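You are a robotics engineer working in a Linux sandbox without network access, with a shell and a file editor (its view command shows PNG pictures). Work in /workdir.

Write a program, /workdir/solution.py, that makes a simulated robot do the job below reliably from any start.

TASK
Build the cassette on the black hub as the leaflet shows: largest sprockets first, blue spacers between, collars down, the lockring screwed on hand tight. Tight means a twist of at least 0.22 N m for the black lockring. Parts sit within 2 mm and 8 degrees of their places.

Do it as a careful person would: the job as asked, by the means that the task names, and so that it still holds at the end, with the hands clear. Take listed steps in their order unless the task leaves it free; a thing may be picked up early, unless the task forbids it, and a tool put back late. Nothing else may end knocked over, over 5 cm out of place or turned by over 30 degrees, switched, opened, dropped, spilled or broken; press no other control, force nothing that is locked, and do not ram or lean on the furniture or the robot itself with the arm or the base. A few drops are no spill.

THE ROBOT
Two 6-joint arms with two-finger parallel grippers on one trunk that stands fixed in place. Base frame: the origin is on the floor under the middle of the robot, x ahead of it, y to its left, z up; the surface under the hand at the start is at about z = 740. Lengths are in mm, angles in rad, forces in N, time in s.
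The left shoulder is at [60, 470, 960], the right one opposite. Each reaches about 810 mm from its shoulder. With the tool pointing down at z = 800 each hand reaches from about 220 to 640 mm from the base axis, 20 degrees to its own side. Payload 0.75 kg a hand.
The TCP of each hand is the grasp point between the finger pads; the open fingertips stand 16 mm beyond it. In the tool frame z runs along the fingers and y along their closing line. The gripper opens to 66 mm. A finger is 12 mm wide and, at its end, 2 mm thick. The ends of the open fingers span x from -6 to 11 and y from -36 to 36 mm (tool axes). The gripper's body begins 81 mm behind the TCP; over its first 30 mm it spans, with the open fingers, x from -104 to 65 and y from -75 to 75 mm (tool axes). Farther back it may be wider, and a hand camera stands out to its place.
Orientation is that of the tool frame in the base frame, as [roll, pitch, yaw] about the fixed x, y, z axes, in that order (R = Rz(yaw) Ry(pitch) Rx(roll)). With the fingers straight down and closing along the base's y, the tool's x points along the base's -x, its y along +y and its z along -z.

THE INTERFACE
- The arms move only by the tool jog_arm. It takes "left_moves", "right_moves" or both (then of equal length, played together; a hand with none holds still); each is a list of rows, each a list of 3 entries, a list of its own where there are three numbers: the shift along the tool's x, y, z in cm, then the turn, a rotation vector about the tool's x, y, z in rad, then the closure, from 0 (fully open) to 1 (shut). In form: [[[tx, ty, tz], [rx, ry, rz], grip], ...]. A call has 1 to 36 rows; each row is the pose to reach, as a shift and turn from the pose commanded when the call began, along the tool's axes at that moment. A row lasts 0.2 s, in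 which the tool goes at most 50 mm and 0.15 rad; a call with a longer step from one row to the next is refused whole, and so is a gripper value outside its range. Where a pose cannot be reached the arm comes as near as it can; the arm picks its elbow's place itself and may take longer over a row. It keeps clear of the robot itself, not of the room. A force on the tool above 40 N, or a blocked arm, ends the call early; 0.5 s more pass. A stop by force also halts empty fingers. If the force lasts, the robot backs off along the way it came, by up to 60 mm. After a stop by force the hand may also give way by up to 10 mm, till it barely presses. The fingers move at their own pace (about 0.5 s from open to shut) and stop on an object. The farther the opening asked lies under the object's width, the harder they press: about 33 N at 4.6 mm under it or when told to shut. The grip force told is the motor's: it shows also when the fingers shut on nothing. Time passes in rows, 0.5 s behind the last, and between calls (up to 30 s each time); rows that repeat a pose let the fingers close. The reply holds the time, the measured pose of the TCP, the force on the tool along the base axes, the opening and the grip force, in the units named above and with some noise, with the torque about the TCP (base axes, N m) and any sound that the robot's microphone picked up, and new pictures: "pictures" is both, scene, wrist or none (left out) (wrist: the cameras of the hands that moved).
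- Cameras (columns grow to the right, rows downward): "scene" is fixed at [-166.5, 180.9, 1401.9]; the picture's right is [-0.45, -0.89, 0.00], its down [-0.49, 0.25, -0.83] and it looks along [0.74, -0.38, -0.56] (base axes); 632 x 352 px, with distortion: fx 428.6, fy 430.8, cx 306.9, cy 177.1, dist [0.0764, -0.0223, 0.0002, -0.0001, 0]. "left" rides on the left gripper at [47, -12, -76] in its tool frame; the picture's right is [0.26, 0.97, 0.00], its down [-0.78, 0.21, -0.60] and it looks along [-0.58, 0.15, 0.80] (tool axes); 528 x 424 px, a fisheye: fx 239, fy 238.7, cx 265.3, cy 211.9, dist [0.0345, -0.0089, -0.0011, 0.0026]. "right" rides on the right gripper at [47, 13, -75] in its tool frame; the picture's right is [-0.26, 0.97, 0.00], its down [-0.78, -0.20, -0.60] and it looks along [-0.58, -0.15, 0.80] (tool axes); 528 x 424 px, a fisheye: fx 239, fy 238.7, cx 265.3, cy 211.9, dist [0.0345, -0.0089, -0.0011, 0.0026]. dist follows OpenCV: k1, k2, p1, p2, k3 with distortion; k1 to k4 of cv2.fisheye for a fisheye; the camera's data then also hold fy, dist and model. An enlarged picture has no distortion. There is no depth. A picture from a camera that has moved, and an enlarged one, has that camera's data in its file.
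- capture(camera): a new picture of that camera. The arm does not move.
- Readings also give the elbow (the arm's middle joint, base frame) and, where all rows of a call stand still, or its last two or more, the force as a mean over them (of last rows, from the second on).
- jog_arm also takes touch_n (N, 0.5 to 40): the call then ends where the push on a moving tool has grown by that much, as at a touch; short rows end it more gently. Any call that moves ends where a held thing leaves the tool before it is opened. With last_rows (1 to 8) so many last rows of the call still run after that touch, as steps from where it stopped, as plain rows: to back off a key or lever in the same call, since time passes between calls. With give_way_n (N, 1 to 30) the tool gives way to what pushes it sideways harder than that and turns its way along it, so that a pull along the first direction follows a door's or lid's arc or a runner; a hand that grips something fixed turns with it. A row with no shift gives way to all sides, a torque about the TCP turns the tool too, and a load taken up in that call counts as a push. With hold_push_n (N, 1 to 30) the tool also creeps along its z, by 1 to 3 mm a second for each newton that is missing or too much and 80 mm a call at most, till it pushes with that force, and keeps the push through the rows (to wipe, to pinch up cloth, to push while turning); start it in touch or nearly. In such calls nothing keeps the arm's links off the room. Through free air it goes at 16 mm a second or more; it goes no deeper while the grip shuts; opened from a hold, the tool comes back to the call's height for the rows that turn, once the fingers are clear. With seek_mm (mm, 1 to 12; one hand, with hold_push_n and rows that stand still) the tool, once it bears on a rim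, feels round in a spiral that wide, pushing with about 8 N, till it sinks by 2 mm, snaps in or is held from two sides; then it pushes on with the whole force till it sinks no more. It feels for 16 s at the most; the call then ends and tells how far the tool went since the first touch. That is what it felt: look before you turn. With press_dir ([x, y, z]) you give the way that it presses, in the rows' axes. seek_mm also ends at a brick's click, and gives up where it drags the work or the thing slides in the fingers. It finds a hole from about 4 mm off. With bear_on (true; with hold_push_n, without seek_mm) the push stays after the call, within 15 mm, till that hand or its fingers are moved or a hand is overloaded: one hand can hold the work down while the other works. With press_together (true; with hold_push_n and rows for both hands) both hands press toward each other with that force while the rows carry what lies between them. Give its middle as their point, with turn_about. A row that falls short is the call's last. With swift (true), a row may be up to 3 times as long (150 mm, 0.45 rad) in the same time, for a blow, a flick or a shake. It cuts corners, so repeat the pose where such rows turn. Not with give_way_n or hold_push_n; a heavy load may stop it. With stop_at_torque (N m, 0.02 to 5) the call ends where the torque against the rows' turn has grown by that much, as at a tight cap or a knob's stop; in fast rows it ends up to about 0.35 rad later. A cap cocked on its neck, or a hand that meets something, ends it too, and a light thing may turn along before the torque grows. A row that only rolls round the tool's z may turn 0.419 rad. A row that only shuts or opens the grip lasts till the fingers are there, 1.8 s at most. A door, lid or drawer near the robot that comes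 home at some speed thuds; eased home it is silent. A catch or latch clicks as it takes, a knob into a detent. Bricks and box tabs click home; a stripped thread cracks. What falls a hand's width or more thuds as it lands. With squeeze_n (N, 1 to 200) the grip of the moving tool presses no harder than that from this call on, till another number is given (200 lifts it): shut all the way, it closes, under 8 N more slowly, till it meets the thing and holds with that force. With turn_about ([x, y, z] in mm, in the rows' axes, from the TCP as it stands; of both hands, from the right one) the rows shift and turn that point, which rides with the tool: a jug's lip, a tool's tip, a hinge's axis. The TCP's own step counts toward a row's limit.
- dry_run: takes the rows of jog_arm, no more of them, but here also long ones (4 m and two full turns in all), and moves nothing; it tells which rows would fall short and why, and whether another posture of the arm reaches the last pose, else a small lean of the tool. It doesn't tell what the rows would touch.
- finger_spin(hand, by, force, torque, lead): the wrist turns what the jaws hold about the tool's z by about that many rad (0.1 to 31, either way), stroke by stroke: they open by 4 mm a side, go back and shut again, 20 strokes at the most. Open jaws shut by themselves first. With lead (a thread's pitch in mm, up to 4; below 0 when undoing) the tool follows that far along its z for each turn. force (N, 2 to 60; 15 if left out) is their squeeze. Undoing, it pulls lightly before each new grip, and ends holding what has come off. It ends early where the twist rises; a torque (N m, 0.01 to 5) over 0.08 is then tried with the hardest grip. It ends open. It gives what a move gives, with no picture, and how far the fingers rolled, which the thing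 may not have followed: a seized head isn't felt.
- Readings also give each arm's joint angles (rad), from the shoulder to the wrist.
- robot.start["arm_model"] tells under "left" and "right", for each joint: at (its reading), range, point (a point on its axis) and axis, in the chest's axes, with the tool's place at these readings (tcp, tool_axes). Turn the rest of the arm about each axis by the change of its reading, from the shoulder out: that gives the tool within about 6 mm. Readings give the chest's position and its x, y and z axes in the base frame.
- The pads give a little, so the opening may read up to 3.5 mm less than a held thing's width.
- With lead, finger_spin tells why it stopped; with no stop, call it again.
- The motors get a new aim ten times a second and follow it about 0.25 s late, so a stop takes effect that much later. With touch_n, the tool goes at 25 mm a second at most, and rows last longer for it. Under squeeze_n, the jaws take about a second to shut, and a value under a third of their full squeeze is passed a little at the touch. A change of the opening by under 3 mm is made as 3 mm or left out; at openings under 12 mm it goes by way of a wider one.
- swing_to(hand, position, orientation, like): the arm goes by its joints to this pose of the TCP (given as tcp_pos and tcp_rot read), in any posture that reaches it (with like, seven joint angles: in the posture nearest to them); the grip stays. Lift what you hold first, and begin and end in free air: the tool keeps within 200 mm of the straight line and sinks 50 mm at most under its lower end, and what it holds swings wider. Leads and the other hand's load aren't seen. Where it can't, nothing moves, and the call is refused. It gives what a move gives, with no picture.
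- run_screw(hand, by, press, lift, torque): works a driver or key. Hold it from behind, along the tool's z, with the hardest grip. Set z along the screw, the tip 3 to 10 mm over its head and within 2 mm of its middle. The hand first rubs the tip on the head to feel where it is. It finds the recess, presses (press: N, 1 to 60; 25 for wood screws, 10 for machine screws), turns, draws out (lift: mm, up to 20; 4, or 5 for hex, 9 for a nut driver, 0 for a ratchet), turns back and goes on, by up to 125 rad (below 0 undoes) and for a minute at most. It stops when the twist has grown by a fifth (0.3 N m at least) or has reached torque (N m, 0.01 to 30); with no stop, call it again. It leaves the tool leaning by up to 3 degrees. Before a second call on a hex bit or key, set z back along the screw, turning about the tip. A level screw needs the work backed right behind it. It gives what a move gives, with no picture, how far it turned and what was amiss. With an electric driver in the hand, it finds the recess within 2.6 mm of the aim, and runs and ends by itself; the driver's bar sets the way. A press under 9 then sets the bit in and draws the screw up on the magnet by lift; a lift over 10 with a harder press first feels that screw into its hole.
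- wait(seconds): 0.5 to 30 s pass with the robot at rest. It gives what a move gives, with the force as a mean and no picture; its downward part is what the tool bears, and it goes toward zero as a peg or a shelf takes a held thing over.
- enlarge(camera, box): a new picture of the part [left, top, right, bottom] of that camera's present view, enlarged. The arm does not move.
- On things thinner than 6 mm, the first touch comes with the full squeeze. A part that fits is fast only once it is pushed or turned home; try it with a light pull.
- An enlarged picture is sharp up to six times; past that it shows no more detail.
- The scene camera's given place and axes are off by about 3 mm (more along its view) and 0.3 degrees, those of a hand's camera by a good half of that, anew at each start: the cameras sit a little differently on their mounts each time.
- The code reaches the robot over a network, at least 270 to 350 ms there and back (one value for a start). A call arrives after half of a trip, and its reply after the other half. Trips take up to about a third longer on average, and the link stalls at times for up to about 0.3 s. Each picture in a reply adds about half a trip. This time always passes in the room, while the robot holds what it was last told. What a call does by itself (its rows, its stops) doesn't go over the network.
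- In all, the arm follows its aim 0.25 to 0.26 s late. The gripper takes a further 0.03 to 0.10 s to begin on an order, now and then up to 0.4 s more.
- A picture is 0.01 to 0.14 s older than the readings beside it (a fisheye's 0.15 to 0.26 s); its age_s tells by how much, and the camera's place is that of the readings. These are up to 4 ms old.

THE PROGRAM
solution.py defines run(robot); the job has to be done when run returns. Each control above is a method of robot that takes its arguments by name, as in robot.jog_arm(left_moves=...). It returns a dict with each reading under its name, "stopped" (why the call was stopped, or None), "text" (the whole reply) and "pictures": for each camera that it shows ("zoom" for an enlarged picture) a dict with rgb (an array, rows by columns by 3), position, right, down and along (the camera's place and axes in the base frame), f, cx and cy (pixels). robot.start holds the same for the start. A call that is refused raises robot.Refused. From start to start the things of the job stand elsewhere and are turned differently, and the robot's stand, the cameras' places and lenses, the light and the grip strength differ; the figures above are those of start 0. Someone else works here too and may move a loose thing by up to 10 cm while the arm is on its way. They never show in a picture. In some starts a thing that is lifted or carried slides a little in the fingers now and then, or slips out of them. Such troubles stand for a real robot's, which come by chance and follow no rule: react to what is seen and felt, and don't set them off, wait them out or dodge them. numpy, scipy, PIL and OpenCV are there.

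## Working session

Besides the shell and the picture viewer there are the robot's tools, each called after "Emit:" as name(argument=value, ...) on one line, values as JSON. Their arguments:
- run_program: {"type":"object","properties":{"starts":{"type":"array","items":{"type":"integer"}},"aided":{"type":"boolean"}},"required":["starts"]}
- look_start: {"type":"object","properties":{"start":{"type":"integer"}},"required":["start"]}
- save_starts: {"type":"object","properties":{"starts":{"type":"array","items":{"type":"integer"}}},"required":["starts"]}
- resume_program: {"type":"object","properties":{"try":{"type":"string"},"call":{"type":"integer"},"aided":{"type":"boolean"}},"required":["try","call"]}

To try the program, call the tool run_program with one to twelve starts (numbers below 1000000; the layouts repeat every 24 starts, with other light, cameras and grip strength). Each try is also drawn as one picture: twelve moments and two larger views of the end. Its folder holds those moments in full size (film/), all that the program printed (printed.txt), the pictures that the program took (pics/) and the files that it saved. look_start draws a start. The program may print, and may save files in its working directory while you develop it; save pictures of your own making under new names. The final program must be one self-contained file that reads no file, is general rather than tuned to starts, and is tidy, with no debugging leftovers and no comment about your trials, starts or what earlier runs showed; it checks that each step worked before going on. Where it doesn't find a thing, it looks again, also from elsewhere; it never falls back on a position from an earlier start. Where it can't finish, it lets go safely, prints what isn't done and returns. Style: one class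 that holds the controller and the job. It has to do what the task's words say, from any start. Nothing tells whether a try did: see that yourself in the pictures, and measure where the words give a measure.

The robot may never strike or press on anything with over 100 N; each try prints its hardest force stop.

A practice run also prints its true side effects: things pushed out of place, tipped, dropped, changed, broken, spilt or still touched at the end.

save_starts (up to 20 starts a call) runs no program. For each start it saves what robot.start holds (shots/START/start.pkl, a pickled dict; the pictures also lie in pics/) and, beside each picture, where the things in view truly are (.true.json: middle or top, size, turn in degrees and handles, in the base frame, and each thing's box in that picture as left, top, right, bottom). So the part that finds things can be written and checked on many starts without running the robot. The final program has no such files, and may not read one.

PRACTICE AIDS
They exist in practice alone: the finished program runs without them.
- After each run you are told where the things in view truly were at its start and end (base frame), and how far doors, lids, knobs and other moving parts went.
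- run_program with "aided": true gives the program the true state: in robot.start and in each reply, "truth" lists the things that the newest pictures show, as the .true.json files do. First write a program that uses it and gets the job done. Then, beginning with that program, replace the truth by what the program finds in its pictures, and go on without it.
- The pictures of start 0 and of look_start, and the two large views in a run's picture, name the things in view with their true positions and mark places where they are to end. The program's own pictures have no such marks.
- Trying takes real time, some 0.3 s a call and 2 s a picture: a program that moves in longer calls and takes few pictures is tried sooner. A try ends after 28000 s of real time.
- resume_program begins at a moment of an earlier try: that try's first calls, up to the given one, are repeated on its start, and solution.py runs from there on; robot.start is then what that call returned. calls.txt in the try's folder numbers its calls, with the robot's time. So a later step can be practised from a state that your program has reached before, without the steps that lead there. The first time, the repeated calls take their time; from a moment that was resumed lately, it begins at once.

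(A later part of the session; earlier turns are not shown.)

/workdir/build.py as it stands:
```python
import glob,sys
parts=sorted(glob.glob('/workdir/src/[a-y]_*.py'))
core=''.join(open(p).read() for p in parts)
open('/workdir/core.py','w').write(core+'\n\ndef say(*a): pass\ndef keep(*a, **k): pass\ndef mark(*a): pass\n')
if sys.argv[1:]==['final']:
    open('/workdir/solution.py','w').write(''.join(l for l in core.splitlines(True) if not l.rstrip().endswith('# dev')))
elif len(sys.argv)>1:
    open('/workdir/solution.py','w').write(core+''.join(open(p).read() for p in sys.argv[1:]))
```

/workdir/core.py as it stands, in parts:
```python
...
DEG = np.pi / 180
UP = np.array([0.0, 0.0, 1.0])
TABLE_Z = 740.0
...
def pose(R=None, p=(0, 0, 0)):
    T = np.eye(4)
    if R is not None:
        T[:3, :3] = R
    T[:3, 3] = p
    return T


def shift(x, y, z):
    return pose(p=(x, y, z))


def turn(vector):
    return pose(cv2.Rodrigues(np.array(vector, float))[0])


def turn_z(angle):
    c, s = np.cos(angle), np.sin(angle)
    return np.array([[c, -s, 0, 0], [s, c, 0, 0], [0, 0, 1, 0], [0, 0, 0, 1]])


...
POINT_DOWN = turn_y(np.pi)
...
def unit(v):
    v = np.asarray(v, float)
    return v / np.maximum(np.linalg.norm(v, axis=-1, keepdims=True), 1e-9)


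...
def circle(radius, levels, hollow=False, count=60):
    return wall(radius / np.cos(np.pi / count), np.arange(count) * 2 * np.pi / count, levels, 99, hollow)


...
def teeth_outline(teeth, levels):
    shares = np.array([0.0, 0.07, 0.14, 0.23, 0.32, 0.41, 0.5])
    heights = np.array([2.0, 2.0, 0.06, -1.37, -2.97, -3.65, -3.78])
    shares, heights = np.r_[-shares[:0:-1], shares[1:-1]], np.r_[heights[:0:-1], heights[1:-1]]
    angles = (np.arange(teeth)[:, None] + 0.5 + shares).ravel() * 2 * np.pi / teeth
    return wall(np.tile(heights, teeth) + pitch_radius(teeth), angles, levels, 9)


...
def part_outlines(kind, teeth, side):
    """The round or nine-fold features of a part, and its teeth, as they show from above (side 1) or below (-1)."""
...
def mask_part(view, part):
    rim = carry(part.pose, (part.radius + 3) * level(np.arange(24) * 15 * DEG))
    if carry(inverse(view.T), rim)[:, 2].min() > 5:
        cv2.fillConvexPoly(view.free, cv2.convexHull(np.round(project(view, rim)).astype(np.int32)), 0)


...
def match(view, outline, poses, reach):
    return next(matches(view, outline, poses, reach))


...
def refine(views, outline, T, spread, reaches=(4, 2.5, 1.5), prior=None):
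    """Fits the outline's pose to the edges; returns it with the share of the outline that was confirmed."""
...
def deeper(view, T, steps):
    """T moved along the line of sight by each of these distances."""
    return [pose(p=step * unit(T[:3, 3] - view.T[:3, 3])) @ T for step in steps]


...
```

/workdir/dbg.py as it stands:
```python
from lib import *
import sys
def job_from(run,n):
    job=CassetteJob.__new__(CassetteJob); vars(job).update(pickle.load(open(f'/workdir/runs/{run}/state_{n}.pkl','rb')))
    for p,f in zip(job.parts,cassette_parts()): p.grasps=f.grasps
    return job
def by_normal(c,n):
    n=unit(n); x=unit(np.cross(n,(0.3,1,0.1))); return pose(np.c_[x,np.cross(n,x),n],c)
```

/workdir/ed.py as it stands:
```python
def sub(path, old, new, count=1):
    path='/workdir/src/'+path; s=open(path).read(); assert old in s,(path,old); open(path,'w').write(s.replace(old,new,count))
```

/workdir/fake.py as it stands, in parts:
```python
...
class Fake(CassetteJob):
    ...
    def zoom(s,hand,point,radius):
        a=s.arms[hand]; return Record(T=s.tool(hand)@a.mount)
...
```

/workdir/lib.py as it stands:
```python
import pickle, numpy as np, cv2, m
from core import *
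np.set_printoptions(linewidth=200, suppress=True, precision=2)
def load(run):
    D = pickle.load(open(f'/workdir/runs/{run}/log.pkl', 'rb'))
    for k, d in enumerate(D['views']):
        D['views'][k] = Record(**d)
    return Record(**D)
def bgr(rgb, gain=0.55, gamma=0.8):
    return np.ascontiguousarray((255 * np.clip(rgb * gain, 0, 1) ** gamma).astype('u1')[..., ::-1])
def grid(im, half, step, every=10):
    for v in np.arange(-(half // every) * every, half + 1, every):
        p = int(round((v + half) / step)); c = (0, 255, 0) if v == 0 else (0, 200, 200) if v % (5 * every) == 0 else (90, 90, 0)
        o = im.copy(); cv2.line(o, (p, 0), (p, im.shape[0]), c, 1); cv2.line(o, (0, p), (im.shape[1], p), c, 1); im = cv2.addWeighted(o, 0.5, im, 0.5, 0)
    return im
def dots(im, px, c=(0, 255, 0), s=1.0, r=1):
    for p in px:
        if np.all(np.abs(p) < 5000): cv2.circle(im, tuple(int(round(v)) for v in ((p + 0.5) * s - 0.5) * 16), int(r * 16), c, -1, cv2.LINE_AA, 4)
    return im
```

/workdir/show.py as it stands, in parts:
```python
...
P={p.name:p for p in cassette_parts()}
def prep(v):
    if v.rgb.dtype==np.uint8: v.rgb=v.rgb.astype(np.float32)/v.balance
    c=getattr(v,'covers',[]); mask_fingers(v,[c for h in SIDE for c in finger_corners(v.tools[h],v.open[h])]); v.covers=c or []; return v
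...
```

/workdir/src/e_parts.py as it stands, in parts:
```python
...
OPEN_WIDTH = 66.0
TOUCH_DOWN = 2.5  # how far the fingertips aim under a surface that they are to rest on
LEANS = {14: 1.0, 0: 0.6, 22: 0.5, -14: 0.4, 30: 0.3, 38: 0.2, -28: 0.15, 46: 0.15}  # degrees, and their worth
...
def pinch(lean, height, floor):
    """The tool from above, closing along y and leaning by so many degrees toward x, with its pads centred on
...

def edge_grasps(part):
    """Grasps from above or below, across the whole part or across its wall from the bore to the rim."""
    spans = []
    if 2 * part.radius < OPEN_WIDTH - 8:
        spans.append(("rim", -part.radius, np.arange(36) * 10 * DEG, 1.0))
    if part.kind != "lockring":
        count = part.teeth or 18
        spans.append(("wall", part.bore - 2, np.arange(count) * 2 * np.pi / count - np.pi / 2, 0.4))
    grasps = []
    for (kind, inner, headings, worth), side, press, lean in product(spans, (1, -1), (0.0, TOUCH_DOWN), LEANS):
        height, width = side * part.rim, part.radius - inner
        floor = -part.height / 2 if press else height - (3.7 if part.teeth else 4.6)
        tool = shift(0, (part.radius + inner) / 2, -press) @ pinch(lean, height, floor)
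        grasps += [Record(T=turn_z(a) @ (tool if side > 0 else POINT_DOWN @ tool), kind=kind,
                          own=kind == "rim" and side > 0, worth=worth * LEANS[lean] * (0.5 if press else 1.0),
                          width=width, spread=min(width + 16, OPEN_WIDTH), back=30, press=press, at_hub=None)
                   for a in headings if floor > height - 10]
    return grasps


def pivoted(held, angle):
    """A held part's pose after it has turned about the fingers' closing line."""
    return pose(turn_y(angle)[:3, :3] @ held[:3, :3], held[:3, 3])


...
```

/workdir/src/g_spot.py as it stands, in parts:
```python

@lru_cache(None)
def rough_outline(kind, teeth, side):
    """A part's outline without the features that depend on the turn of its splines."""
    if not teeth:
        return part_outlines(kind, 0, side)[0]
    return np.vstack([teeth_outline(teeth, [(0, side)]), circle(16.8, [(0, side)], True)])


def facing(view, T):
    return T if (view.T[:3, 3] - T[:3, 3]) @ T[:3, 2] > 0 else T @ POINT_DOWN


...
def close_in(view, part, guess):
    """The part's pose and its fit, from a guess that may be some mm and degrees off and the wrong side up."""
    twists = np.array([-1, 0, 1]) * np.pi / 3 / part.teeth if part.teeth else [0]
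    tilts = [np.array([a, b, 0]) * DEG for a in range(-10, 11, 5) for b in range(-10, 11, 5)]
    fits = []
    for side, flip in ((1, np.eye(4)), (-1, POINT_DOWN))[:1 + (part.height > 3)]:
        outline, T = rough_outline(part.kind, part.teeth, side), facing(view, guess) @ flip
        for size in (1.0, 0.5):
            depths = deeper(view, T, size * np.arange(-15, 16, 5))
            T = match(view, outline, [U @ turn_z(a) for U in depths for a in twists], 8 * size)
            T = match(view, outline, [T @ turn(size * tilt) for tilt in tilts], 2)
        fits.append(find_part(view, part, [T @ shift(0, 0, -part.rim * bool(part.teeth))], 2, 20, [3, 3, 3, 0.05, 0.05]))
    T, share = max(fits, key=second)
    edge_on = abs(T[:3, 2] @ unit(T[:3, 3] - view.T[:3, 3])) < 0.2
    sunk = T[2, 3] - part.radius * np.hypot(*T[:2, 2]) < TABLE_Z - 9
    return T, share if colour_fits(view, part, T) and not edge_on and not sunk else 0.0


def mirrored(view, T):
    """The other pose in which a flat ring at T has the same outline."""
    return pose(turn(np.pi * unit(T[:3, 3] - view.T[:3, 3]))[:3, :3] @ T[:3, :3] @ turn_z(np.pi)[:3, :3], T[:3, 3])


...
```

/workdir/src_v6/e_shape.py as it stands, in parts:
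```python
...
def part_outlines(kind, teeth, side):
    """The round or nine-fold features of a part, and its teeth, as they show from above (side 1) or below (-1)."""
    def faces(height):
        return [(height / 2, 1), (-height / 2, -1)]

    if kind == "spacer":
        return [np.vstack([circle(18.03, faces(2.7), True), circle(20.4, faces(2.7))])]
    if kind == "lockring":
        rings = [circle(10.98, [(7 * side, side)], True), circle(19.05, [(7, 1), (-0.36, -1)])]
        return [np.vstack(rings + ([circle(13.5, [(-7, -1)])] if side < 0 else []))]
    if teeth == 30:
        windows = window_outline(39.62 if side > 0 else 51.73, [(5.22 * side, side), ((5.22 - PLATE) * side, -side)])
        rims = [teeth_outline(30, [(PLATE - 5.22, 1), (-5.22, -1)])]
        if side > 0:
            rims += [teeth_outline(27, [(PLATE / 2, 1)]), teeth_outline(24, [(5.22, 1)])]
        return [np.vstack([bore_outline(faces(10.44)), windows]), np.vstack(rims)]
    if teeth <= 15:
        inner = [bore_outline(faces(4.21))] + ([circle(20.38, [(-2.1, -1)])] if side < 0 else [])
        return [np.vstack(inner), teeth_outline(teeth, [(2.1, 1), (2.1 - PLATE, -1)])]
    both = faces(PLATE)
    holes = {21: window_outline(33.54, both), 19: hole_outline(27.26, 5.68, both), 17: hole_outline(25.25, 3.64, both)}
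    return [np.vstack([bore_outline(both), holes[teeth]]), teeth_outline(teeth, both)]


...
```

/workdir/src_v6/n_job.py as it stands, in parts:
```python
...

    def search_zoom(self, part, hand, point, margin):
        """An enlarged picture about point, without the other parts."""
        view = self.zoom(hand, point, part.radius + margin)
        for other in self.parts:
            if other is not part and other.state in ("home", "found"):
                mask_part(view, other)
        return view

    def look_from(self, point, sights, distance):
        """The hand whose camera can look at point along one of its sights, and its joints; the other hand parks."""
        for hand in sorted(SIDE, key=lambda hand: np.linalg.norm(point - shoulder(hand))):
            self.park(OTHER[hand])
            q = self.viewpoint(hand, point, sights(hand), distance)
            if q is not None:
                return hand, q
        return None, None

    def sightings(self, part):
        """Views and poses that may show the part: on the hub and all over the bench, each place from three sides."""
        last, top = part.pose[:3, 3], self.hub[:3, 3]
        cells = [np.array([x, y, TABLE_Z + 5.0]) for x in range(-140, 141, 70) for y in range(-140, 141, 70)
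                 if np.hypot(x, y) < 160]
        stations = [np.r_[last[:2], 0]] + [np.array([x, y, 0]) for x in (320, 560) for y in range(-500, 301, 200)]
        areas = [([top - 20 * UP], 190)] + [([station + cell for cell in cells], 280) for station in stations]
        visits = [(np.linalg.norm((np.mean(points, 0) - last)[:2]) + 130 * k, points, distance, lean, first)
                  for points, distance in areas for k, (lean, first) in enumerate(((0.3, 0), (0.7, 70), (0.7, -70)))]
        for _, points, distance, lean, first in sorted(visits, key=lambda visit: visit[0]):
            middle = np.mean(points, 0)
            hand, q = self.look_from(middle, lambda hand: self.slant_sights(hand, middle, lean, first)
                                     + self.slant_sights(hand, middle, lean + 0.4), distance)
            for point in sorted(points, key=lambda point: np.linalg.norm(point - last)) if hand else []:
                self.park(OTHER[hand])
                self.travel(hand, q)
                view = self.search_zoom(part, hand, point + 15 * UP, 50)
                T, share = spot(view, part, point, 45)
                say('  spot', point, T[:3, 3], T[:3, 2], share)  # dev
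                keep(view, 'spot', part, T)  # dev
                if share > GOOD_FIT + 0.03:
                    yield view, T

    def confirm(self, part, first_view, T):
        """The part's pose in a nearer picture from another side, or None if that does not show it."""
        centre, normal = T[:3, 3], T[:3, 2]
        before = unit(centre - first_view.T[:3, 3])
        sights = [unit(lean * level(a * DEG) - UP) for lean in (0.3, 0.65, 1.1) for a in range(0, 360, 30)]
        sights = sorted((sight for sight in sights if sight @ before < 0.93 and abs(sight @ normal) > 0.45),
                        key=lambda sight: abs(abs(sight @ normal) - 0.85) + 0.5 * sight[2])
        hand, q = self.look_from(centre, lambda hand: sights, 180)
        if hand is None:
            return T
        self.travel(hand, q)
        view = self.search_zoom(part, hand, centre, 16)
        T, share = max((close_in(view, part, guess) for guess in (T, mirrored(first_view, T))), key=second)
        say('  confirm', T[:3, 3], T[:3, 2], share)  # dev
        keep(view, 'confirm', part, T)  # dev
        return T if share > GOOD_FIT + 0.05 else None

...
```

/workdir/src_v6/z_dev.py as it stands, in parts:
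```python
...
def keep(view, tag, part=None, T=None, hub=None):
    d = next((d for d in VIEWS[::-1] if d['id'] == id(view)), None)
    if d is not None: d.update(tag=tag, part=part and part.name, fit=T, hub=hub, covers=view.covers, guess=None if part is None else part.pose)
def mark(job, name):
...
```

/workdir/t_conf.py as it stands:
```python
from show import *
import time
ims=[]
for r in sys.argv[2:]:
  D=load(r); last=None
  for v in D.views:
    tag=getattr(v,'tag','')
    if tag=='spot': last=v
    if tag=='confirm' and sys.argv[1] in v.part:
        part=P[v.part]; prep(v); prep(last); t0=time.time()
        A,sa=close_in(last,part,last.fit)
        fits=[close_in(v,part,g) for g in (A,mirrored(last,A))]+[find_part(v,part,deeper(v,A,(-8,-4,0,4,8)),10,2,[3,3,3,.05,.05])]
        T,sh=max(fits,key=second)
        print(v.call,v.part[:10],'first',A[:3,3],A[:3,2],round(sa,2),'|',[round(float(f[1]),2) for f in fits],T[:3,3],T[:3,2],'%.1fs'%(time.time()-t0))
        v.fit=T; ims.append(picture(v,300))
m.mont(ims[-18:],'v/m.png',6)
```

View /workdir/v/m.png

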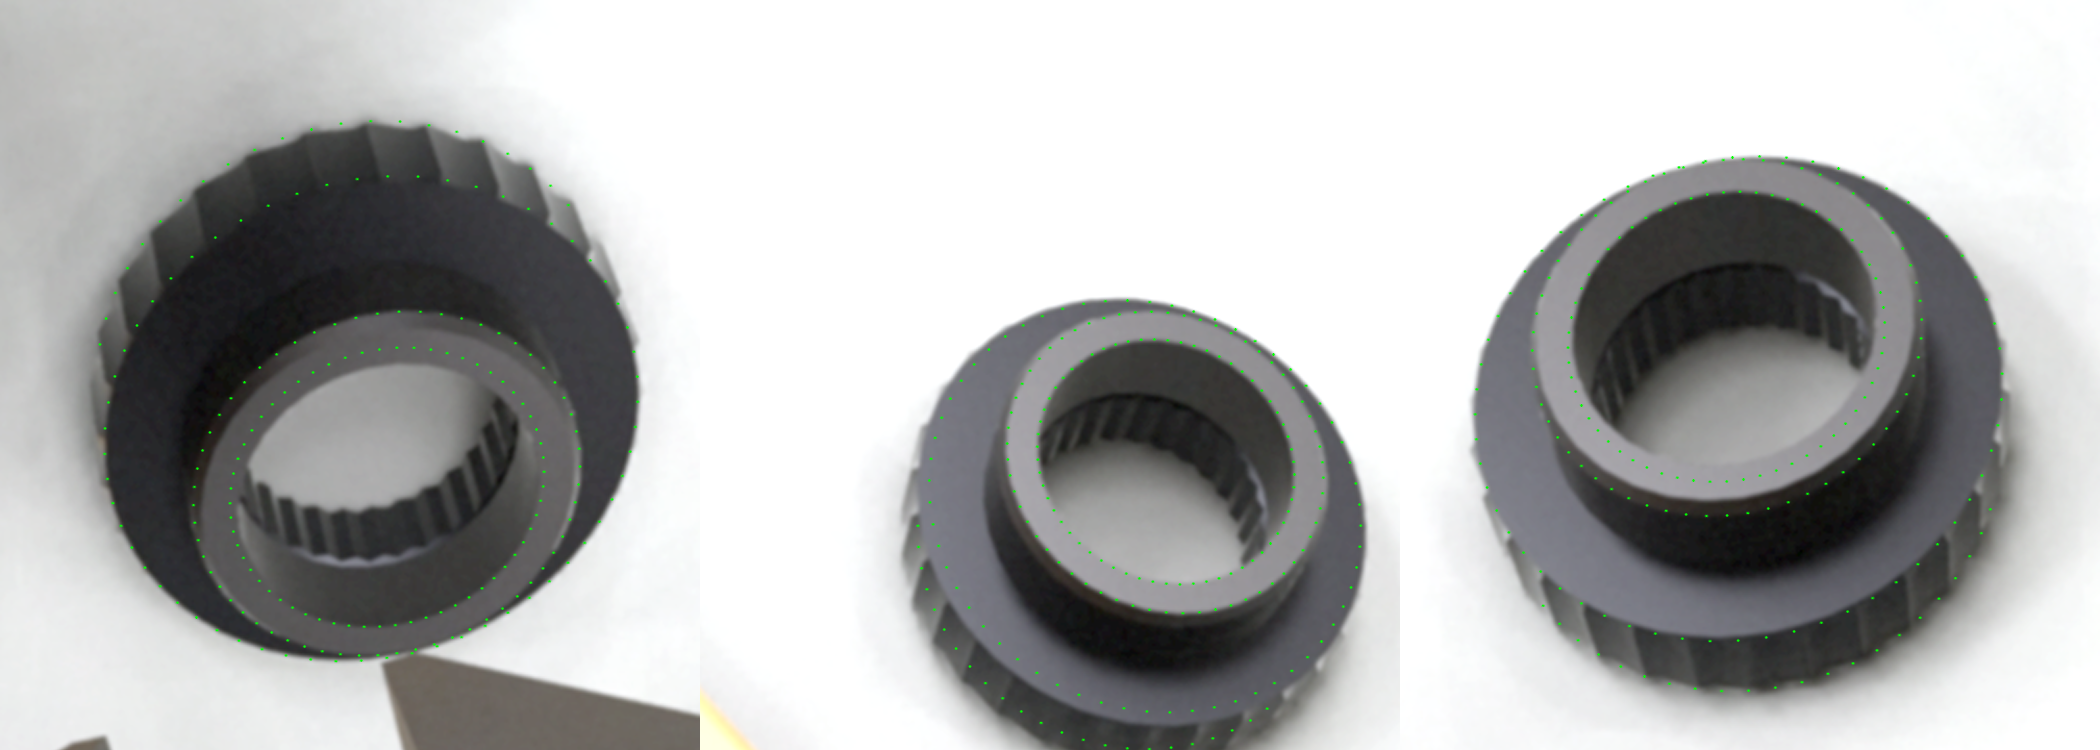

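```bash
cd /workdir && python3 - <<'E'
from show import *
V=[prep(Record(**d)) for d in pickle.load(open('v/ring_views.pkl','rb'))[:7]]
def outl(ri,ro,z,zh=-0.36): return np.vstack([circle(ri,[(z,-1)],True),circle(19.05,[(7,1),(zh,-1)]),circle(ro,[(z,-1)])])
res=[]
for z in (-6.5,-7,-7.5,-8):
  for ri,ro in ((10.2,12.7),(10.4,12.9),(10.5,13.1),(10.7,13.3),(10.4,13.1),(10.5,12.9),(10.2,12.9)):
    o=outl(ri,ro,z); S=[];Z=[]
    for v in V:
        T=match(v,o,deeper(v,shift(615,-307,745)@POINT_DOWN,(-3,-1.5,0,1.5,3)),5); T,s=refine([v],o,T,[3,3,3,.03,.03,0]); S.append(s); Z.append(T[2,3])
    res.append((np.mean(S),z,ri,ro,np.array(Z)))
for r in sorted(res,key=lambda r:-r[0])[:8]: print(r)
E
```

```text
(np.float64(0.6460012115742666), -7.5, 10.4, 12.9, array([745.19, 745.  , 744.97, 744.82, 745.35, 745.07, 744.89]))
(np.float64(0.6426434680800633), -7.5, 10.5, 13.1, array([744.93, 744.8 , 744.25, 744.22, 745.07, 744.82, 744.63]))
(np.float64(0.6364385301084611), -7.5, 10.5, 12.9, array([745.02, 744.94, 744.55, 744.41, 745.19, 744.88, 744.74]))
(np.float64(0.5920528613928552), -7.5, 10.4, 13.1, array([745.13, 744.97, 744.64, 744.58, 745.29, 745.  , 744.81]))
(np.float64(0.5856411015778727), -7, 10.5, 12.9, array([745.92, 745.74, 745.76, 745.57, 745.99, 745.33, 745.61]))
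(np.float64(0.5855215010436571), -7, 10.5, 13.1, array([745.44, 745.31, 745.2 , 745.14, 745.68, 745.29, 745.25]))
(np.float64(0.5845874657469012), -8, 10.4, 12.9, array([744.55, 744.45, 744.26, 744.48, 744.74, 744.75, 744.33]))
(np.float64(0.5441372229452043), -7, 10.4, 12.9, array([745.93, 745.65, 746.28, 746.04, 746.34, 745.4 , 745.81]))
```

```bash
cd /workdir && grep -n "lockring" src/e_shape.py && python3 - <<'E'
from ed import sub
sub('e_shape.py','''        rings = [circle(10.98, [(7 * side, side)], True), circle(19.05, [(7, 1), (-0.36, -1)])]
        return [np.vstack(rings + ([circle(13.5, [(-7, -1)])] if side < 0 else []))]
''','''        end = [circle(10.98, [(7, 1)], True)] if side > 0 else [circle(10.45, [(-7.5, -1)], True),
                                                                circle(12.95, [(-7.5, -1)])]
        return [np.vstack(end + [circle(19.05, [(7, 1), (-0.36, -1)])])]
''')
E
python3 build.py; python3 t_conf.py lock 031_start3
```

```text
64:    if kind == "lockring":
119:    levels = (0, 7) if part.kind == "lockring" else (-part.height / 2, part.height / 2)
1697 lockring first [ 612.93 -307.47  743.46] [-0.18 -0.06  0.98] 0.45 | [0.28, 0.0, 0.23] [ 612.72 -305.89  740.41] [-0.14  0.06  0.99] 0.3s
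1704 lockring first [ 615.58 -305.29  738.34] [-0.26 -0.26  0.93] 0.36 | [0.24, 0.25, 0.15] [ 614.28 -306.66  738.99] [-0.23  0.13  0.96] 0.3s
1725 lockring first [ 606.72 -307.23  755.21] [ 0.07 -0.35  0.93] 0.39 | [0.38, 0.0, 0.26] [ 612.04 -310.96  743.1 ] [-0.07 -0.15  0.99] 0.2s
1730 lockring first [ 615.91 -307.43  742.63] [-0.83 -0.2   0.53] 0.0 | [0.0, 0.73, 0.19] [ 614.96 -307.42  744.56] [-0.  0. -1.] 0.2s
1736 lockring first [ 614.91 -307.7   745.04] [-0.  0. -1.] 0.74 | [0.62, 0.19, 0.62] [ 614.84 -307.37  745.24] [ 0.   -0.01 -1.  ] 0.3s
1761 lockring first [ 613.38 -307.91  740.96] [-0.17 -0.05  0.98] 0.46 | [0.43, 0.0, 0.34] [ 614.86 -308.    737.77] [-0.02  0.02  1.  ] 0.2s
1767 lockring first [ 614.86 -308.27  745.21] [-0. -0. -1.] 0.75 | [0.63, 0.17, 0.63] [ 614.96 -307.05  744.86] [ 0. -0. -1.] 0.3s
```

```bash
cd /workdir && python3 - <<'E'
from ed import sub
s=open('src/g_spot.py').read()
a=s.index('@lru_cache(None)\ndef rough_outline'); b=s.index('def facing')
s=s[:a]+'''def rough_outline(part, side):
    """A part's outline about its widest plate, without the features that depend on the turn of its splines."""
    if part.teeth:
        return np.vstack([teeth_outline(part.teeth, [(0, side)]), circle(16.8, [(0, side)], True)])
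    return part_outlines(part.kind, 0, side)[0] - np.outer((1, 0, 0, 0), part.rim * UP)


def levelled(T):
    axis = np.cross(T[:3, 2], UP) * np.sign(T[2, 2])
    return pose(turn(unit(axis) * np.arccos(min(abs(T[2, 2]), 1)))[:3, :3] @ T[:3, :3], T[:3, 3])


'''+s[b:]
s=s.replace('rough_outline(part.kind, part.teeth, ','rough_outline(part, ')
s=s.replace('''            depths = deeper(view, T, size * np.arange(-15, 16, 5))
''','''            depths = [U for start in (T, levelled(T)) for U in deeper(view, start, size * np.arange(-15, 16, 3))]
''')
s=s.replace('T @ shift(0, 0, -part.rim * bool(part.teeth))','T @ shift(0, 0, -part.rim)')
s=s.replace('''from a guess that may be some mm and degrees off and the wrong side up.''','''from a guess of its widest plate that may be off and the wrong side up.''')
open('src/g_spot.py','w').write(s)
s=open('t_conf.py').read()
s=s.replace("A,sa=close_in(last,part,last.fit)","A,sa=close_in(last,part,last.fit@shift(0,0,part.rim)); B=A@shift(0,0,part.rim)").replace("(A,mirrored(last,A))","(B,mirrored(last,B))")
open('t_conf.py','w').write(s)
E
python3 build.py; python3 t_conf.py '' 031_start3 | cut -c1-170
```

```text
81 sprocket c first [519.29  41.8  812.51] [ 0.07 -1.    0.01] 0.53 | [0.51, 0.08, 0.51] [520.24  41.92 811.95] [ 0.07 -1.    0.02] 1.0s
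130 first spac first [ 429.73 -289.98  763.61] [0.01 0.01 1.  ] 0.73 | [0.58, 0.58, 0.57] [ 429.97 -289.4   762.77] [ 0. -0.  1.] 0.2s
177 21-tooth s first [514.96 127.25 777.18] [ 0.04 -0.57  0.82] 0.55 | [0.67, 0.0, 0.67] [514.   126.53 777.52] [ 0.05 -0.57  0.82] 0.5s
200 21-tooth s first [511.07 124.71 777.1 ] [ 0.05 -0.61  0.79] 0.59 | [0.6, 0.12, 0.6] [509.88 123.68 777.08] [ 0.05 -0.61  0.79] 0.5s
259 second spa first [ 555.6  -258.7   750.27] [0.28 0.16 0.95] 0.57 | [0.58, 0.33, 0.59] [ 556.66 -259.64  746.2 ] [0.26 0.15 0.95] 0.2s
314 19-tooth s first [521.77 -41.02 775.13] [0.01 0.13 0.99] 0.69 | [0.73, 0.18, 0.73] [521.92 -41.24 772.41] [0.01 0.13 0.99] 0.5s
327 19-tooth s first [521.86 -41.   775.27] [0.01 0.13 0.99] 0.68 | [0.68, 0.68, 0.68] [522.02 -41.14 772.29] [0.01 0.13 0.99] 0.5s
408 19-tooth s first [518.05 -48.29 765.03] [0.01 0.39 0.92] 0.6 | [0.74, 0.74, 0.74] [518.75 -48.48 764.98] [0.01 0.39 0.92] 0.5s
462 19-tooth s first [518.19 -47.96 764.9 ] [0.01 0.39 0.92] 0.59 | [0.75, 0.74, 0.75] [518.92 -48.48 764.8 ] [0.01 0.39 0.92] 0.5s
516 19-tooth s first [517.98 -48.07 764.84] [0.01 0.39 0.92] 0.58 | [0.74, 0.74, 0.74] [518.58 -48.56 764.89] [0.01 0.39 0.92] 0.5s
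544 third spac first [ 506.85 -437.01  759.26] [-0.32  0.2   0.92] 0.69 | [0.62, 0.37, 0.62] [ 507.45 -437.59  758.09] [-0.32  0.19  0.93] 0.2s
604 17-tooth s first [501.83 205.79 747.86] [-0.01  0.18  0.98] 0.77 | [0.66, 0.38, 0.66] [501.66 205.67 747.46] [-0.01  0.18  0.98] 0.5s
748 15-tooth s first [510.06  78.07 787.08] [ 0.06 -1.   -0.02] 0.38 | [0.53, 0.16, 0.53] [514.22  80.97 780.93] [ 0.05 -1.   -0.01] 0.7s
775 15-tooth s first [513.86  79.7  782.39] [ 0.06 -1.   -0.02] 0.48 | [0.51, 0.14, 0.51] [514.99  80.44 782.08] [ 0.06 -1.   -0.01] 0.7s
870 15-tooth s first [515.38  81.66 781.3 ] [ 0.05 -1.   -0.01] 0.52 | [0.53, 0.11, 0.53] [515.54  80.43 781.61] [ 0.05 -1.   -0.01] 0.7s
942 15-tooth s first [514.7   82.18 781.41] [ 0.06 -1.   -0.  ] 0.45 | [0.52, 0.09, 0.53] [514.88  80.97 780.92] [ 0.05 -1.   -0.01] 0.7s
1247 15-tooth s first [514.33  79.85 781.85] [ 0.05 -1.   -0.02] 0.38 | [0.52, 0.11, 0.45] [515.13  80.48 781.82] [ 0.05 -1.   -0.01] 0.7s
1342 15-tooth s first [515.22  78.01 778.35] [ 0.   -1.    0.02] 0.29 | [0.53, 0.12, 0.53] [515.84  80.45 781.91] [ 0.05 -1.   -0.  ] 0.7s
1349 15-tooth s first [515.91  79.25 781.7 ] [-0.06  1.    0.01] 0.31 | [0.36, 0.1, 0.37] [515.89  77.93 781.38] [-0.05  1.    0.01] 0.7s
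1419 15-tooth s first [514.8   81.49 780.94] [ 0.06 -1.   -0.01] 0.46 | [0.55, 0.11, 0.55] [514.83  81.16 781.2 ] [ 0.05 -1.   -0.01] 0.7s
1501 13-tooth s first [ 519.34 -220.79  751.98] [0.35 0.31 0.88] 0.67 | [0.73, 0.15, 0.73] [ 519.85 -221.7   751.33] [0.35 0.31 0.88] 0.7s
1575 11-tooth s first [ 473.25 -358.39  761.57] [0.43 0.23 0.87] 0.67 | [0.71, 0.17, 0.71] [ 473.22 -358.72  761.08] [0.43 0.23 0.87] 0.6s
1604 11-tooth s first [ 481.98 -323.58  751.56] [ 0.01 -0.01  1.  ] 0.59 | [0.66, 0.66, 0.66] [ 481.53 -324.2   751.29] [ 0. -0.  1.] 0.7s
1697 lockring first [ 612.93 -307.47  743.46] [-0.18 -0.06  0.98] 0.45 | [0.66, 0.67, 0.23] [ 614.99 -307.25  744.99] [ 0.01 -0.   -1.  ] 0.3s
1704 lockring first [ 614.97 -306.9   745.89] [ 0.01 -0.01 -1.  ] 0.68 | [0.6, 0.59, 0.6] [ 615.14 -307.15  744.75] [ 0.01 -0.01 -1.  ] 0.3s
1725 lockring first [ 608.02 -307.03  752.81] [ 0.04 -0.36  0.93] 0.36 | [0.74, 0.73, 0.27] [ 614.92 -307.02  744.52] [ 0.  0. -1.] 0.3s
1730 lockring first [ 612.26 -307.22  748.54] [ 0.23  0.05 -0.97] 0.41 | [0.71, 0.72, 0.23] [ 614.92 -307.5   744.66] [-0.  0. -1.] 0.3s
1736 lockring first [ 614.91 -307.7   745.03] [-0.  0. -1.] 0.73 | [0.61, 0.62, 0.61] [ 614.82 -307.36  745.26] [ 0.   -0.01 -1.  ] 0.3s
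1761 lockring first [ 615.07 -307.86  745.19] [-0. -0. -1.] 0.74 | [0.64, 0.64, 0.64] [ 614.78 -307.89  744.74] [-0.   -0.01 -1.  ] 0.3s
1767 lockring first [ 614.89 -308.26  745.14] [-0. -0. -1.] 0.75 | [0.63, 0.63, 0.63] [ 614.98 -307.06  744.83] [ 0. -0. -1.] 0.3s
```

```bash
cd /workdir && python3 - <<'E'
from show import *
from dbg import job_from, by_normal
D=load('031_start3'); j=job_from('031_start3',679)
for v in D.views:
    if getattr(v,'tag','')=='confirm' and v.call in (748,870,942):
        prep(v); out=[]
        for o in j.parts:
            if o.state in('home','found') and o.teeth!=15:
                f=v.free.mean(); mask_part(v,o); out.append((o.name[:5],round(float(f-v.free.mean()),2)))
        print(v.call,out, close_in(v,P[v.part],by_normal((514.5,80.5,781.3),(0.05,-1,0)))[1])
E
```

```text
748 [('19-to', 0.14), ('13-to', 0.0), ('11-to', 0.0), ('lockr', 0.0)] 0.17195767195767195
870 [('19-to', 0.11), ('13-to', 0.0), ('11-to', 0.0), ('lockr', 0.0)] 0.40481927710843374
942 [('19-to', 0.08), ('13-to', 0.0), ('11-to', 0.0), ('lockr', 0.0)] 0.3444976076555024
```

```bash
cd /workdir && python3 - <<'E'
from ed import sub
s=open('src/n_job.py').read()
a=s.index('    def search_zoom'); b=s.index('    def look_from')
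s=s[:a]+s[b:]
a=s.index('        cells = [np.array([x, y, TABLE_Z + 5.0])'); b=s.index('        for _, points, distance, lean, first')
s=s[:a]+'''        cells = [np.array([x, y, TABLE_Z + 5.0]) for x, y in product((-70, 0, 70), repeat=2)]
        stations = [(*last[:2], 0)] + list(product((300, 470, 640), range(-540, 301, 200), [0]))
        areas = [([top - 20 * UP], 190)] + [([station + cell for cell in cells], 270) for station in stations]
        visits = [(np.linalg.norm((np.mean(points, 0) - last)[:2]) + 70 * k, points, distance, lean, first)
                  for points, distance in areas for k, (lean, first) in enumerate(((0.3, 0), (0.7, -70), (0.7, 70)))]
'''+s[b:]
open('src/n_job.py','w').write(s)
sub('n_job.py','''                view = self.search_zoom(part, hand, point + 15 * UP, 50)
''','''                view = self.zoom(hand, point + 15 * UP, part.radius + 50)
                for other in self.parts:
                    if other is not part and other.state in ("home", "found"):
                        mask_part(view, other)
''')
sub('n_job.py','''        view = self.search_zoom(part, hand, centre, 16)
        T, share = max((close_in(view, part, guess) for guess in (T, mirrored(first_view, T))), key=second)
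''','''        view, plate = self.zoom(hand, centre, part.radius + 16), T @ shift(0, 0, part.rim)
        T, share = max((close_in(view, part, guess) for guess in (plate, mirrored(first_view, plate))), key=second)
''')
sub('n_job.py',"keep(view, 'spot', part, T)  # dev","keep(view, 'spot', part, T if share > 0.22 else None)  # dev")
sub('z_dev.py',"    if d is not None: d.update(","    if d is not None and tag == 'spot' and T is None: d['rgb'] = cv2.resize(d['rgb'], None, fx=1/3, fy=1/3, interpolation=cv2.INTER_AREA)\n    if d is not None: d.update(")
s=open('src/e_parts.py').read()
a=s.index('def edge_grasps'); b=s.index('def pivoted')
s=s[:a]+'''def edge_grasps(part):
    """Grasps from above or below, across the whole part or across its wall from the bore to the rim.  The fingers
    reach past the widest plate by some depth or, with none, down to what the part lies on."""
    spans = []
    if 2 * part.radius < OPEN_WIDTH - 8:
        spans += [("rim", -part.radius, np.arange(36) * 10 * DEG, depth, worth)
                  for depth, worth in ((3.7 if part.teeth else 4.6, 1.0), (None, 0.5))]
    if part.kind != "lockring":
        count = part.teeth or 18
        spans += [("wall", part.bore - 2, np.arange(count) * 2 * np.pi / count - np.pi / 2, depth, worth)
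                  for depth, worth in ((7.5, 0.5), (4.0, 0.3), (None, 0.2))]
    grasps = []
    for (kind, inner, headings, depth, worth), side, lean in product(spans, (1, -1), LEANS):
        height, width = side * part.rim, part.radius - inner
        floor, press = (height - depth, 0.0) if depth else (-part.height / 2, TOUCH_DOWN)
        tool = shift(0, (part.radius + inner) / 2, -press) @ pinch(lean, height, floor)
        grasps += [Record(T=turn_z(a) @ (tool if side > 0 else POINT_DOWN @ tool), kind=kind,
                          own=kind == "rim" and side > 0, worth=worth * LEANS[lean], width=width,
                          spread=min(width + 16, OPEN_WIDTH), back=30, press=press, at_hub=None)
                   for a in headings if floor > height - 10]
    return grasps


'''+s[b:]
open('src/e_parts.py','w').write(s)
E
python3 build.py src/z_dev.py; (python3 fake.py 0 4 9 12 > a.txt 2>&1 &) ; python3 fake.py 10 13 15 20 > b.txt 2>&1; sleep 5; cat a.txt b.txt | grep -E "==|FAIL|lacks|meeting|cpu" | cut -c1-230
```

```text
== layout 0 [416.5   56.    -1.31] [ 457.   -287.     -1.71]
   rows 2228 cpu 8
== layout 4 [409.  -10.5  -2.2] [ 431.   -285.     -1.94]
   rows 2242 cpu 8
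== layout 9 [459.5   86.    -1.21] [ 392.   -188.     -1.33]
   19-tooth sprocket  carry 955 grasp right face True 0.0 1.0 0.54 None 0.11|meeting left face True 1.0 0.57 0.35 0.43 [ 43.63  14.73 101.65  52.97  43.38 -98.67]
   rows 2404 cpu 17
== layout 12 [429.5  122.    -1.75] [ 445.  -298.    -1.8]
   rows 2264 cpu 7
== layout 10 [495.    70.    -1.28] [ 403.4 -262.    -1.4]
   19-tooth sprocket  carry 1447 grasp right face True 0.0 1.0 0.41 None 0.08|meeting left face True 1.0 0.6 0.35 0.43 [ 43.36  21.03 128.48 139.37  59.03 -77.71]
   rows 2447 cpu 17
== layout 13 [444.    90.    -1.05] [ 527.   -317.     -1.31]
   19-tooth sprocket  carry 852 grasp right face True 0.0 1.0 0.47 None 0.09|meeting left face True 1.0 0.72 0.34 0.43 [36.25 43.94 59.73 54.92 94.   30.88]
   rows 2322 cpu 13
== layout 15 [493.   70.5  -1.2] [ 397.   -309.     -0.96]
   19-tooth sprocket  carry 1826 grasp right face True 0.0 1.0 0.37 None 0.07|meeting left face True 1.0 0.87 0.35 0.45 [ 31.5   40.97  99.48 100.27  86.57 -75.35]
   rows 2369 cpu 16
== layout 20 [450.5 119.5  -1.3] [ 557.   -325.     -1.64]
   rows 2158 cpu 6
```

Emit:
run_program(starts=[0,4,9,13,12,10])

```text
start 0: the program ran to its end; ended at 1023 s after 475 calls; force stops 0; side effects: none; picture: runs/032_start0/film.png
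truly, at the start (base frame, mm): sprocket cluster middle [429.0, 17.0, 812.0], turned 105.0 degrees; blue spacer middle [427.0, -197.0, 763.0], turned -98.0 degrees; twenty-one-tooth sprocket middle [405.0, 94.0, 794.0], turned 15.0 degrees; blue spacer middle [404.0, -365.0, 763.0], turned -98.0 degrees; nineteen-tooth sprocket middle [437.0, -21.0, 790.0], turned 15.0 degrees; blue spacer middle [499.0, -292.0, 763.0], turned -98.0 degrees; seventeen-tooth sprocket middle [396.0, 133.0, 786.0], turned 15.0 degrees; fifteen-tooth sprocket middle [418.0, 57.0, 782.0], turned -75.0 degrees; thirteen-tooth sprocket middle [510.0, -208.0, 764.0], turned -98.0 degrees; eleven-tooth sprocket middle [416.0, -281.0, 764.0], turned -98.0 degrees; black lockring middle [488.0, -377.0, 757.0], turned -98.0 degrees; sprocket holder middle [418.0, 56.0, 759.0], turned -75.0 degrees; peg board middle [457.0, -287.0, 752.0], turned -98.0 degrees
truly, at the end (base frame, mm): sprocket cluster middle [510.0, -105.0, 868.0], turned -90.0 degrees; blue spacer middle [510.0, -105.0, 875.0], turned -140.0 degrees; twenty-one-tooth sprocket middle [510.0, -105.0, 877.0], turned -90.0 degrees; blue spacer middle [510.0, -105.0, 883.0], turned -170.0 degrees; nineteen-tooth sprocket middle [510.0, -105.0, 881.0], turned -90.0 degrees; blue spacer middle [510.0, -105.0, 879.0], turned -110.0 degrees; seventeen-tooth sprocket middle [510.0, -105.0, 885.0], turned -49.0 degrees; fifteen-tooth sprocket middle [510.0, -105.0, 889.0], turned -50.0 degrees; thirteen-tooth sprocket middle [510.0, -106.0, 893.0], turned -130.0 degrees; eleven-tooth sprocket middle [510.0, -105.0, 897.0], turned -10.0 degrees; black lockring middle [510.0, -105.0, 899.0], turned 120.0 degrees; peg board middle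 [457.0, -287.0, 752.0], turned -98.0 degrees
The cassette is built and its lockring is tight.

start 4: the program ran to its end; ended at 1094 s after 526 calls; force stops 0; side effects: none; picture: runs/032_start4/film.png
truly, at the start (base frame, mm): sprocket cluster middle [386.0, -45.0, 812.0], turned 54.0 degrees; blue spacer middle [422.0, -191.0, 763.0], turned -111.0 degrees; twenty-one-tooth sprocket middle [432.0, 22.0, 794.0], turned -36.0 degrees; blue spacer middle [361.0, -350.0, 763.0], turned -111.0 degrees; nineteen-tooth sprocket middle [362.0, -75.0, 790.0], turned -36.0 degrees; blue spacer middle [470.0, -301.0, 763.0], turned -111.0 degrees; seventeen-tooth sprocket middle [456.0, 54.0, 786.0], turned -36.0 degrees; fifteen-tooth sprocket middle [411.0, -11.0, 782.0], turned -126.0 degrees; thirteen-tooth sprocket middle [500.0, -221.0, 764.0], turned -111.0 degrees; eleven-tooth sprocket middle [392.0, -270.0, 764.0], turned -111.0 degrees; black lockring middle [439.0, -380.0, 757.0], turned -111.0 degrees; peg board middle [431.0, -285.0, 752.0], turned -111.0 degrees; sprocket holder middle [411.0, -11.0, 759.0], turned -126.0 degrees; cassette leaflet middle [750.0, -102.0, 873.0], turned -82.0 degrees
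truly, at the end (base frame, mm): sprocket cluster middle [510.0, -106.0, 868.0], turned -50.0 degrees; blue spacer middle [510.0, -105.0, 875.0], turned -161.0 degrees; twenty-one-tooth sprocket middle [510.0, -105.0, 877.0], turned -91.0 degrees; blue spacer middle [510.0, -105.0, 883.0], turned 13.0 degrees; nineteen-tooth sprocket middle [510.0, -105.0, 881.0], turned -90.0 degrees; blue spacer middle [510.0, -105.0, 879.0], turned -160.0 degrees; seventeen-tooth sprocket middle [510.0, -105.0, 885.0], turned -90.0 degrees; fifteen-tooth sprocket middle [510.0, -106.0, 888.0], turned -90.0 degrees; thirteen-tooth sprocket middle [510.0, -105.0, 893.0], turned -130.0 degrees; eleven-tooth sprocket middle [510.0, -105.0, 897.0], turned -10.0 degrees; black lockring middle [510.0, -105.0, 899.0], turned -114.0 degrees; peg board middle [431.0, -285.0, 752.0], turned -111.0 degrees; new ratchet ring middle [470.0, 550.0, 744.0], turned -90.0 degrees; black freehub body middle [500.0, 615.0, 760.0], turned -90.0 degrees; ratchet spring middle [540.0, 550.0, 743.0], turned -90.0 degrees
Trouble: stopped in row 4 (right hand): the held thing left the tool; the commanded pose is now the measured one
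The cassette is built and its lockring is tight.

start 9: the program ran to its end; ended at 1148 s after 530 calls; force stops 0; side effects: none; picture: runs/032_start9/film.png
truly, at the start (base frame, mm): sprocket cluster middle [476.0, 48.0, 812.0], turned 111.0 degrees; blue spacer middle [331.0, -116.0, 763.0], turned -76.0 degrees; twenty-one-tooth sprocket middle [445.0, 123.0, 794.0], turned 21.0 degrees; blue spacer middle [372.0, -281.0, 763.0], turned -76.0 degrees; nineteen-tooth sprocket middle [488.0, 11.0, 790.0], turned 21.0 degrees; blue spacer middle [433.0, -178.0, 763.0], turned -76.0 degrees; seventeen-tooth sprocket middle [431.0, 161.0, 786.0], turned 21.0 degrees; fifteen-tooth sprocket middle [461.0, 87.0, 782.0], turned -69.0 degrees; thirteen-tooth sprocket middle [412.0, -96.0, 764.0], turned -76.0 degrees; eleven-tooth sprocket middle [351.0, -199.0, 764.0], turned -76.0 degrees; black lockring middle [453.0, -261.0, 757.0], turned -76.0 degrees; sprocket holder middle [461.0, 86.0, 759.0], turned -69.0 degrees; peg board middle [392.0, -188.0, 752.0], turned -76.0 degrees; yellow scrap tray middle [620.0, 290.0, 755.0], turned -90.0 degrees
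truly, at the end (base frame, mm): sprocket cluster middle [510.0, -105.0, 868.0], turned -90.0 degrees; blue spacer middle [510.0, -105.0, 875.0], turned -150.0 degrees; twenty-one-tooth sprocket middle [510.0, -105.0, 877.0], turned -50.0 degrees; nineteen-tooth sprocket middle [510.0, -105.0, 881.0], turned 110.0 degrees; blue spacer middle [510.0, -105.0, 879.0], turned -120.0 degrees; seventeen-tooth sprocket middle [510.0, -105.0, 885.0], turned -51.0 degrees; fifteen-tooth sprocket middle [510.0, -105.0, 888.0], turned -51.0 degrees; thirteen-tooth sprocket middle [510.0, -105.0, 892.0], turned -51.0 degrees; eleven-tooth sprocket middle [510.0, -105.0, 897.0], turned -172.0 degrees; black lockring middle [510.0, -105.0, 899.0], turned 139.0 degrees; new ratchet ring middle [470.0, 550.0, 744.0], turned -90.0 degrees; peg board middle [392.0, -188.0, 752.0], turned -76.0 degrees; black freehub body middle [500.0, 615.0, 760.0], turned -90.0 degrees
Trouble: the freehub is not to be seen
The cassette is built and its lockring is tight.

start 13: the program ran to its end; ended at 1074 s after 492 calls; force stops 0; side effects: none; picture: runs/032_start13/film.png
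truly, at the start (base frame, mm): sprocket cluster middle [466.0, 55.0, 812.0], turned 120.0 degrees; blue spacer middle [464.0, -246.0, 763.0], turned -75.0 degrees; twenty-one-tooth sprocket middle [424.0, 124.0, 794.0], turned 30.0 degrees; blue spacer middle [509.0, -410.0, 763.0], turned -75.0 degrees; nineteen-tooth sprocket middle [484.0, 21.0, 790.0], turned 30.0 degrees; blue spacer middle [567.0, -306.0, 763.0], turned -75.0 degrees; seventeen-tooth sprocket middle [404.0, 159.0, 786.0], turned 30.0 degrees; fifteen-tooth sprocket middle [445.0, 91.0, 782.0], turned -60.0 degrees; thirteen-tooth sprocket middle [545.0, -224.0, 764.0], turned -75.0 degrees; eleven-tooth sprocket middle [486.0, -328.0, 764.0], turned -75.0 degrees; black lockring middle [590.0, -388.0, 757.0], turned -75.0 degrees; sprocket holder middle [446.0, 91.0, 759.0], turned -60.0 degrees; peg board middle [527.0, -317.0, 752.0], turned -75.0 degrees
truly, at the end (base frame, mm): sprocket cluster middle [510.0, -105.0, 868.0], turned -50.0 degrees; blue spacer middle [510.0, -105.0, 875.0], turned -120.0 degrees; twenty-one-tooth sprocket middle [510.0, -105.0, 877.0], turned -50.0 degrees; blue spacer middle [510.0, -105.0, 883.0], turned -101.0 degrees; nineteen-tooth sprocket middle [510.0, -105.0, 881.0], turned -170.0 degrees; blue spacer middle [510.0, -105.0, 879.0], turned -80.0 degrees; seventeen-tooth sprocket middle [510.0, -105.0, 886.0], turned -90.0 degrees; fifteen-tooth sprocket middle [510.0, -105.0, 889.0], turned -90.0 degrees; thirteen-tooth sprocket middle [510.0, -105.0, 893.0], turned -89.0 degrees; eleven-tooth sprocket middle [510.0, -105.0, 897.0], turned -129.0 degrees; black lockring middle [510.0, -105.0, 899.0], turned -44.0 degrees; peg board middle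 [526.0, -317.0, 752.0], turned -75.0 degrees
The cassette is built and its lockring is tight.

start 12: the program ran to its end; ended at 557 s after 165 calls; force stops 0; side effects: none; picture: runs/032_start12/film.png
truly, at the start (base frame, mm): sprocket cluster middle [424.0, 81.0, 812.0], turned 80.0 degrees; blue spacer middle [424.0, -206.0, 763.0], turned -103.0 degrees; twenty-one-tooth sprocket middle [436.0, 161.0, 794.0], turned -10.0 degrees; blue spacer middle [385.0, -371.0, 763.0], turned -103.0 degrees; nineteen-tooth sprocket middle [415.0, 43.0, 790.0], turned -10.0 degrees; blue spacer middle [486.0, -308.0, 763.0], turned -103.0 degrees; seventeen-tooth sprocket middle [444.0, 201.0, 786.0], turned -10.0 degrees; fifteen-tooth sprocket middle [431.0, 122.0, 782.0], turned -100.0 degrees; thirteen-tooth sprocket middle [506.0, -225.0, 764.0], turned -103.0 degrees; eleven-tooth sprocket middle [405.0, -288.0, 764.0], turned -103.0 degrees; black lockring middle [466.0, -391.0, 757.0], turned -103.0 degrees; sprocket holder middle [431.0, 122.0, 759.0], turned -100.0 degrees; peg board middle [445.0, -298.0, 752.0], turned -103.0 degrees; yellow scrap tray middle [620.0, 290.0, 755.0], turned -90.0 degrees
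truly, at the end (base frame, mm): sprocket cluster middle [611.0, -12.0, 745.0], turned 108.0 degrees; blue spacer middle [424.0, -206.0, 763.0], turned -103.0 degrees; twenty-one-tooth sprocket middle [436.0, 160.0, 794.0], turned -10.0 degrees; blue spacer middle [385.0, -371.0, 763.0], turned -103.0 degrees; nineteen-tooth sprocket middle [415.0, 42.0, 790.0], turned -10.0 degrees; blue spacer middle [486.0, -308.0, 763.0], turned -103.0 degrees; seventeen-tooth sprocket middle [443.0, 199.0, 786.0], turned -10.0 degrees; fifteen-tooth sprocket middle [430.0, 121.0, 782.0], turned -13.0 degrees; thirteen-tooth sprocket middle [506.0, -225.0, 764.0], turned -103.0 degrees; eleven-tooth sprocket middle [405.0, -288.0, 764.0], turned -103.0 degrees; black lockring middle [466.0, -391.0, 757.0], turned -103.0 degrees; peg board middle [445.0, -298.0, 752.0], turned -103.0 degrees
Trouble: the sprocket cluster left the fingers
Trouble: there is no room to grip the sprocket cluster
Trouble: there is no room to grip the sprocket cluster
Trouble: there is no room to grip the sprocket cluster
Trouble: there is no room to grip the sprocket cluster
Trouble: there is no room to grip the sprocket cluster
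Trouble: there is no room to grip the sprocket cluster
Trouble: there is no room to grip the sprocket cluster
Trouble: there is no room to grip the sprocket cluster
Trouble: there is no room to grip the sprocket cluster
Trouble: there is no room to grip the sprocket cluster
Trouble: there is no room to grip the sprocket cluster
Not done, because there is no room to grip the sprocket cluster. Still to fit: sprocket cluster, first spacer, 21-tooth sprocket, second spacer, 19-tooth sprocket, third spacer, 17-tooth sprocket, 15-tooth sprocket, 13-tooth sprocket, 11-tooth sprocket, lockring

start 10: the program ran to its end; ended at 1182 s after 581 calls; force stops 0; side effects: none; picture: runs/032_start10/film.png
truly, at the start (base frame, mm): sprocket cluster middle [509.0, 31.0, 812.0], turned 124.0 degrees; blue spacer middle [348.0, -185.0, 763.0], turned -80.0 degrees; twenty-one-tooth sprocket middle [483.0, 108.0, 794.0], turned 17.0 degrees; blue spacer middle [376.0, -353.0, 763.0], turned -80.0 degrees; nineteen-tooth sprocket middle [518.0, -7.0, 790.0], turned 17.0 degrees; blue spacer middle [445.0, -255.0, 763.0], turned -80.0 degrees; seventeen-tooth sprocket middle [472.0, 147.0, 786.0], turned 17.0 degrees; fifteen-tooth sprocket middle [495.0, 70.0, 782.0], turned 14.0 degrees; thirteen-tooth sprocket middle [430.0, -171.0, 764.0], turned -80.0 degrees; eleven-tooth sprocket middle [362.0, -269.0, 764.0], turned -80.0 degrees; black lockring middle [459.0, -339.0, 757.0], turned -80.0 degrees; tall red riser middle [460.0, 690.0, 750.0], turned -90.0 degrees; black freehub body middle [500.0, 615.0, 760.0], turned -90.0 degrees; white arm cup middle [465.0, 777.0, 750.0], turned -90.0 degrees; new ratchet ring middle [470.0, 550.0, 744.0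], turned -90.0 degrees; short silver riser middle [580.0, 690.0, 745.0], turned -90.0 degrees
truly, at the end (base frame, mm): sprocket cluster middle [510.0, -106.0, 868.0], turned -90.0 degrees; blue spacer middle [510.0, -105.0, 875.0], turned 0.0 degrees; twenty-one-tooth sprocket middle [510.0, -106.0, 877.0], turned -90.0 degrees; nineteen-tooth sprocket middle [510.0, -105.0, 881.0], turned 151.0 degrees; blue spacer middle [510.0, -105.0, 879.0], turned 0.0 degrees; seventeen-tooth sprocket middle [510.0, -105.0, 885.0], turned -89.0 degrees; fifteen-tooth sprocket middle [510.0, -105.0, 888.0], turned -89.0 degrees; thirteen-tooth sprocket middle [510.0, -105.0, 893.0], turned -130.0 degrees; eleven-tooth sprocket middle [510.0, -105.0, 897.0], turned 30.0 degrees; black lockring middle [510.0, -105.0, 899.0], turned -129.0 degrees; peg board middle [403.0, -262.0, 752.0], turned -80.0 degrees; new ratchet ring middle [470.0, 550.0, 744.0], turned -90.0 degrees; black freehub body middle [500.0, 615.0, 760.0], turned -90.0 degrees
The cassette is built and its lockring is tight.
```

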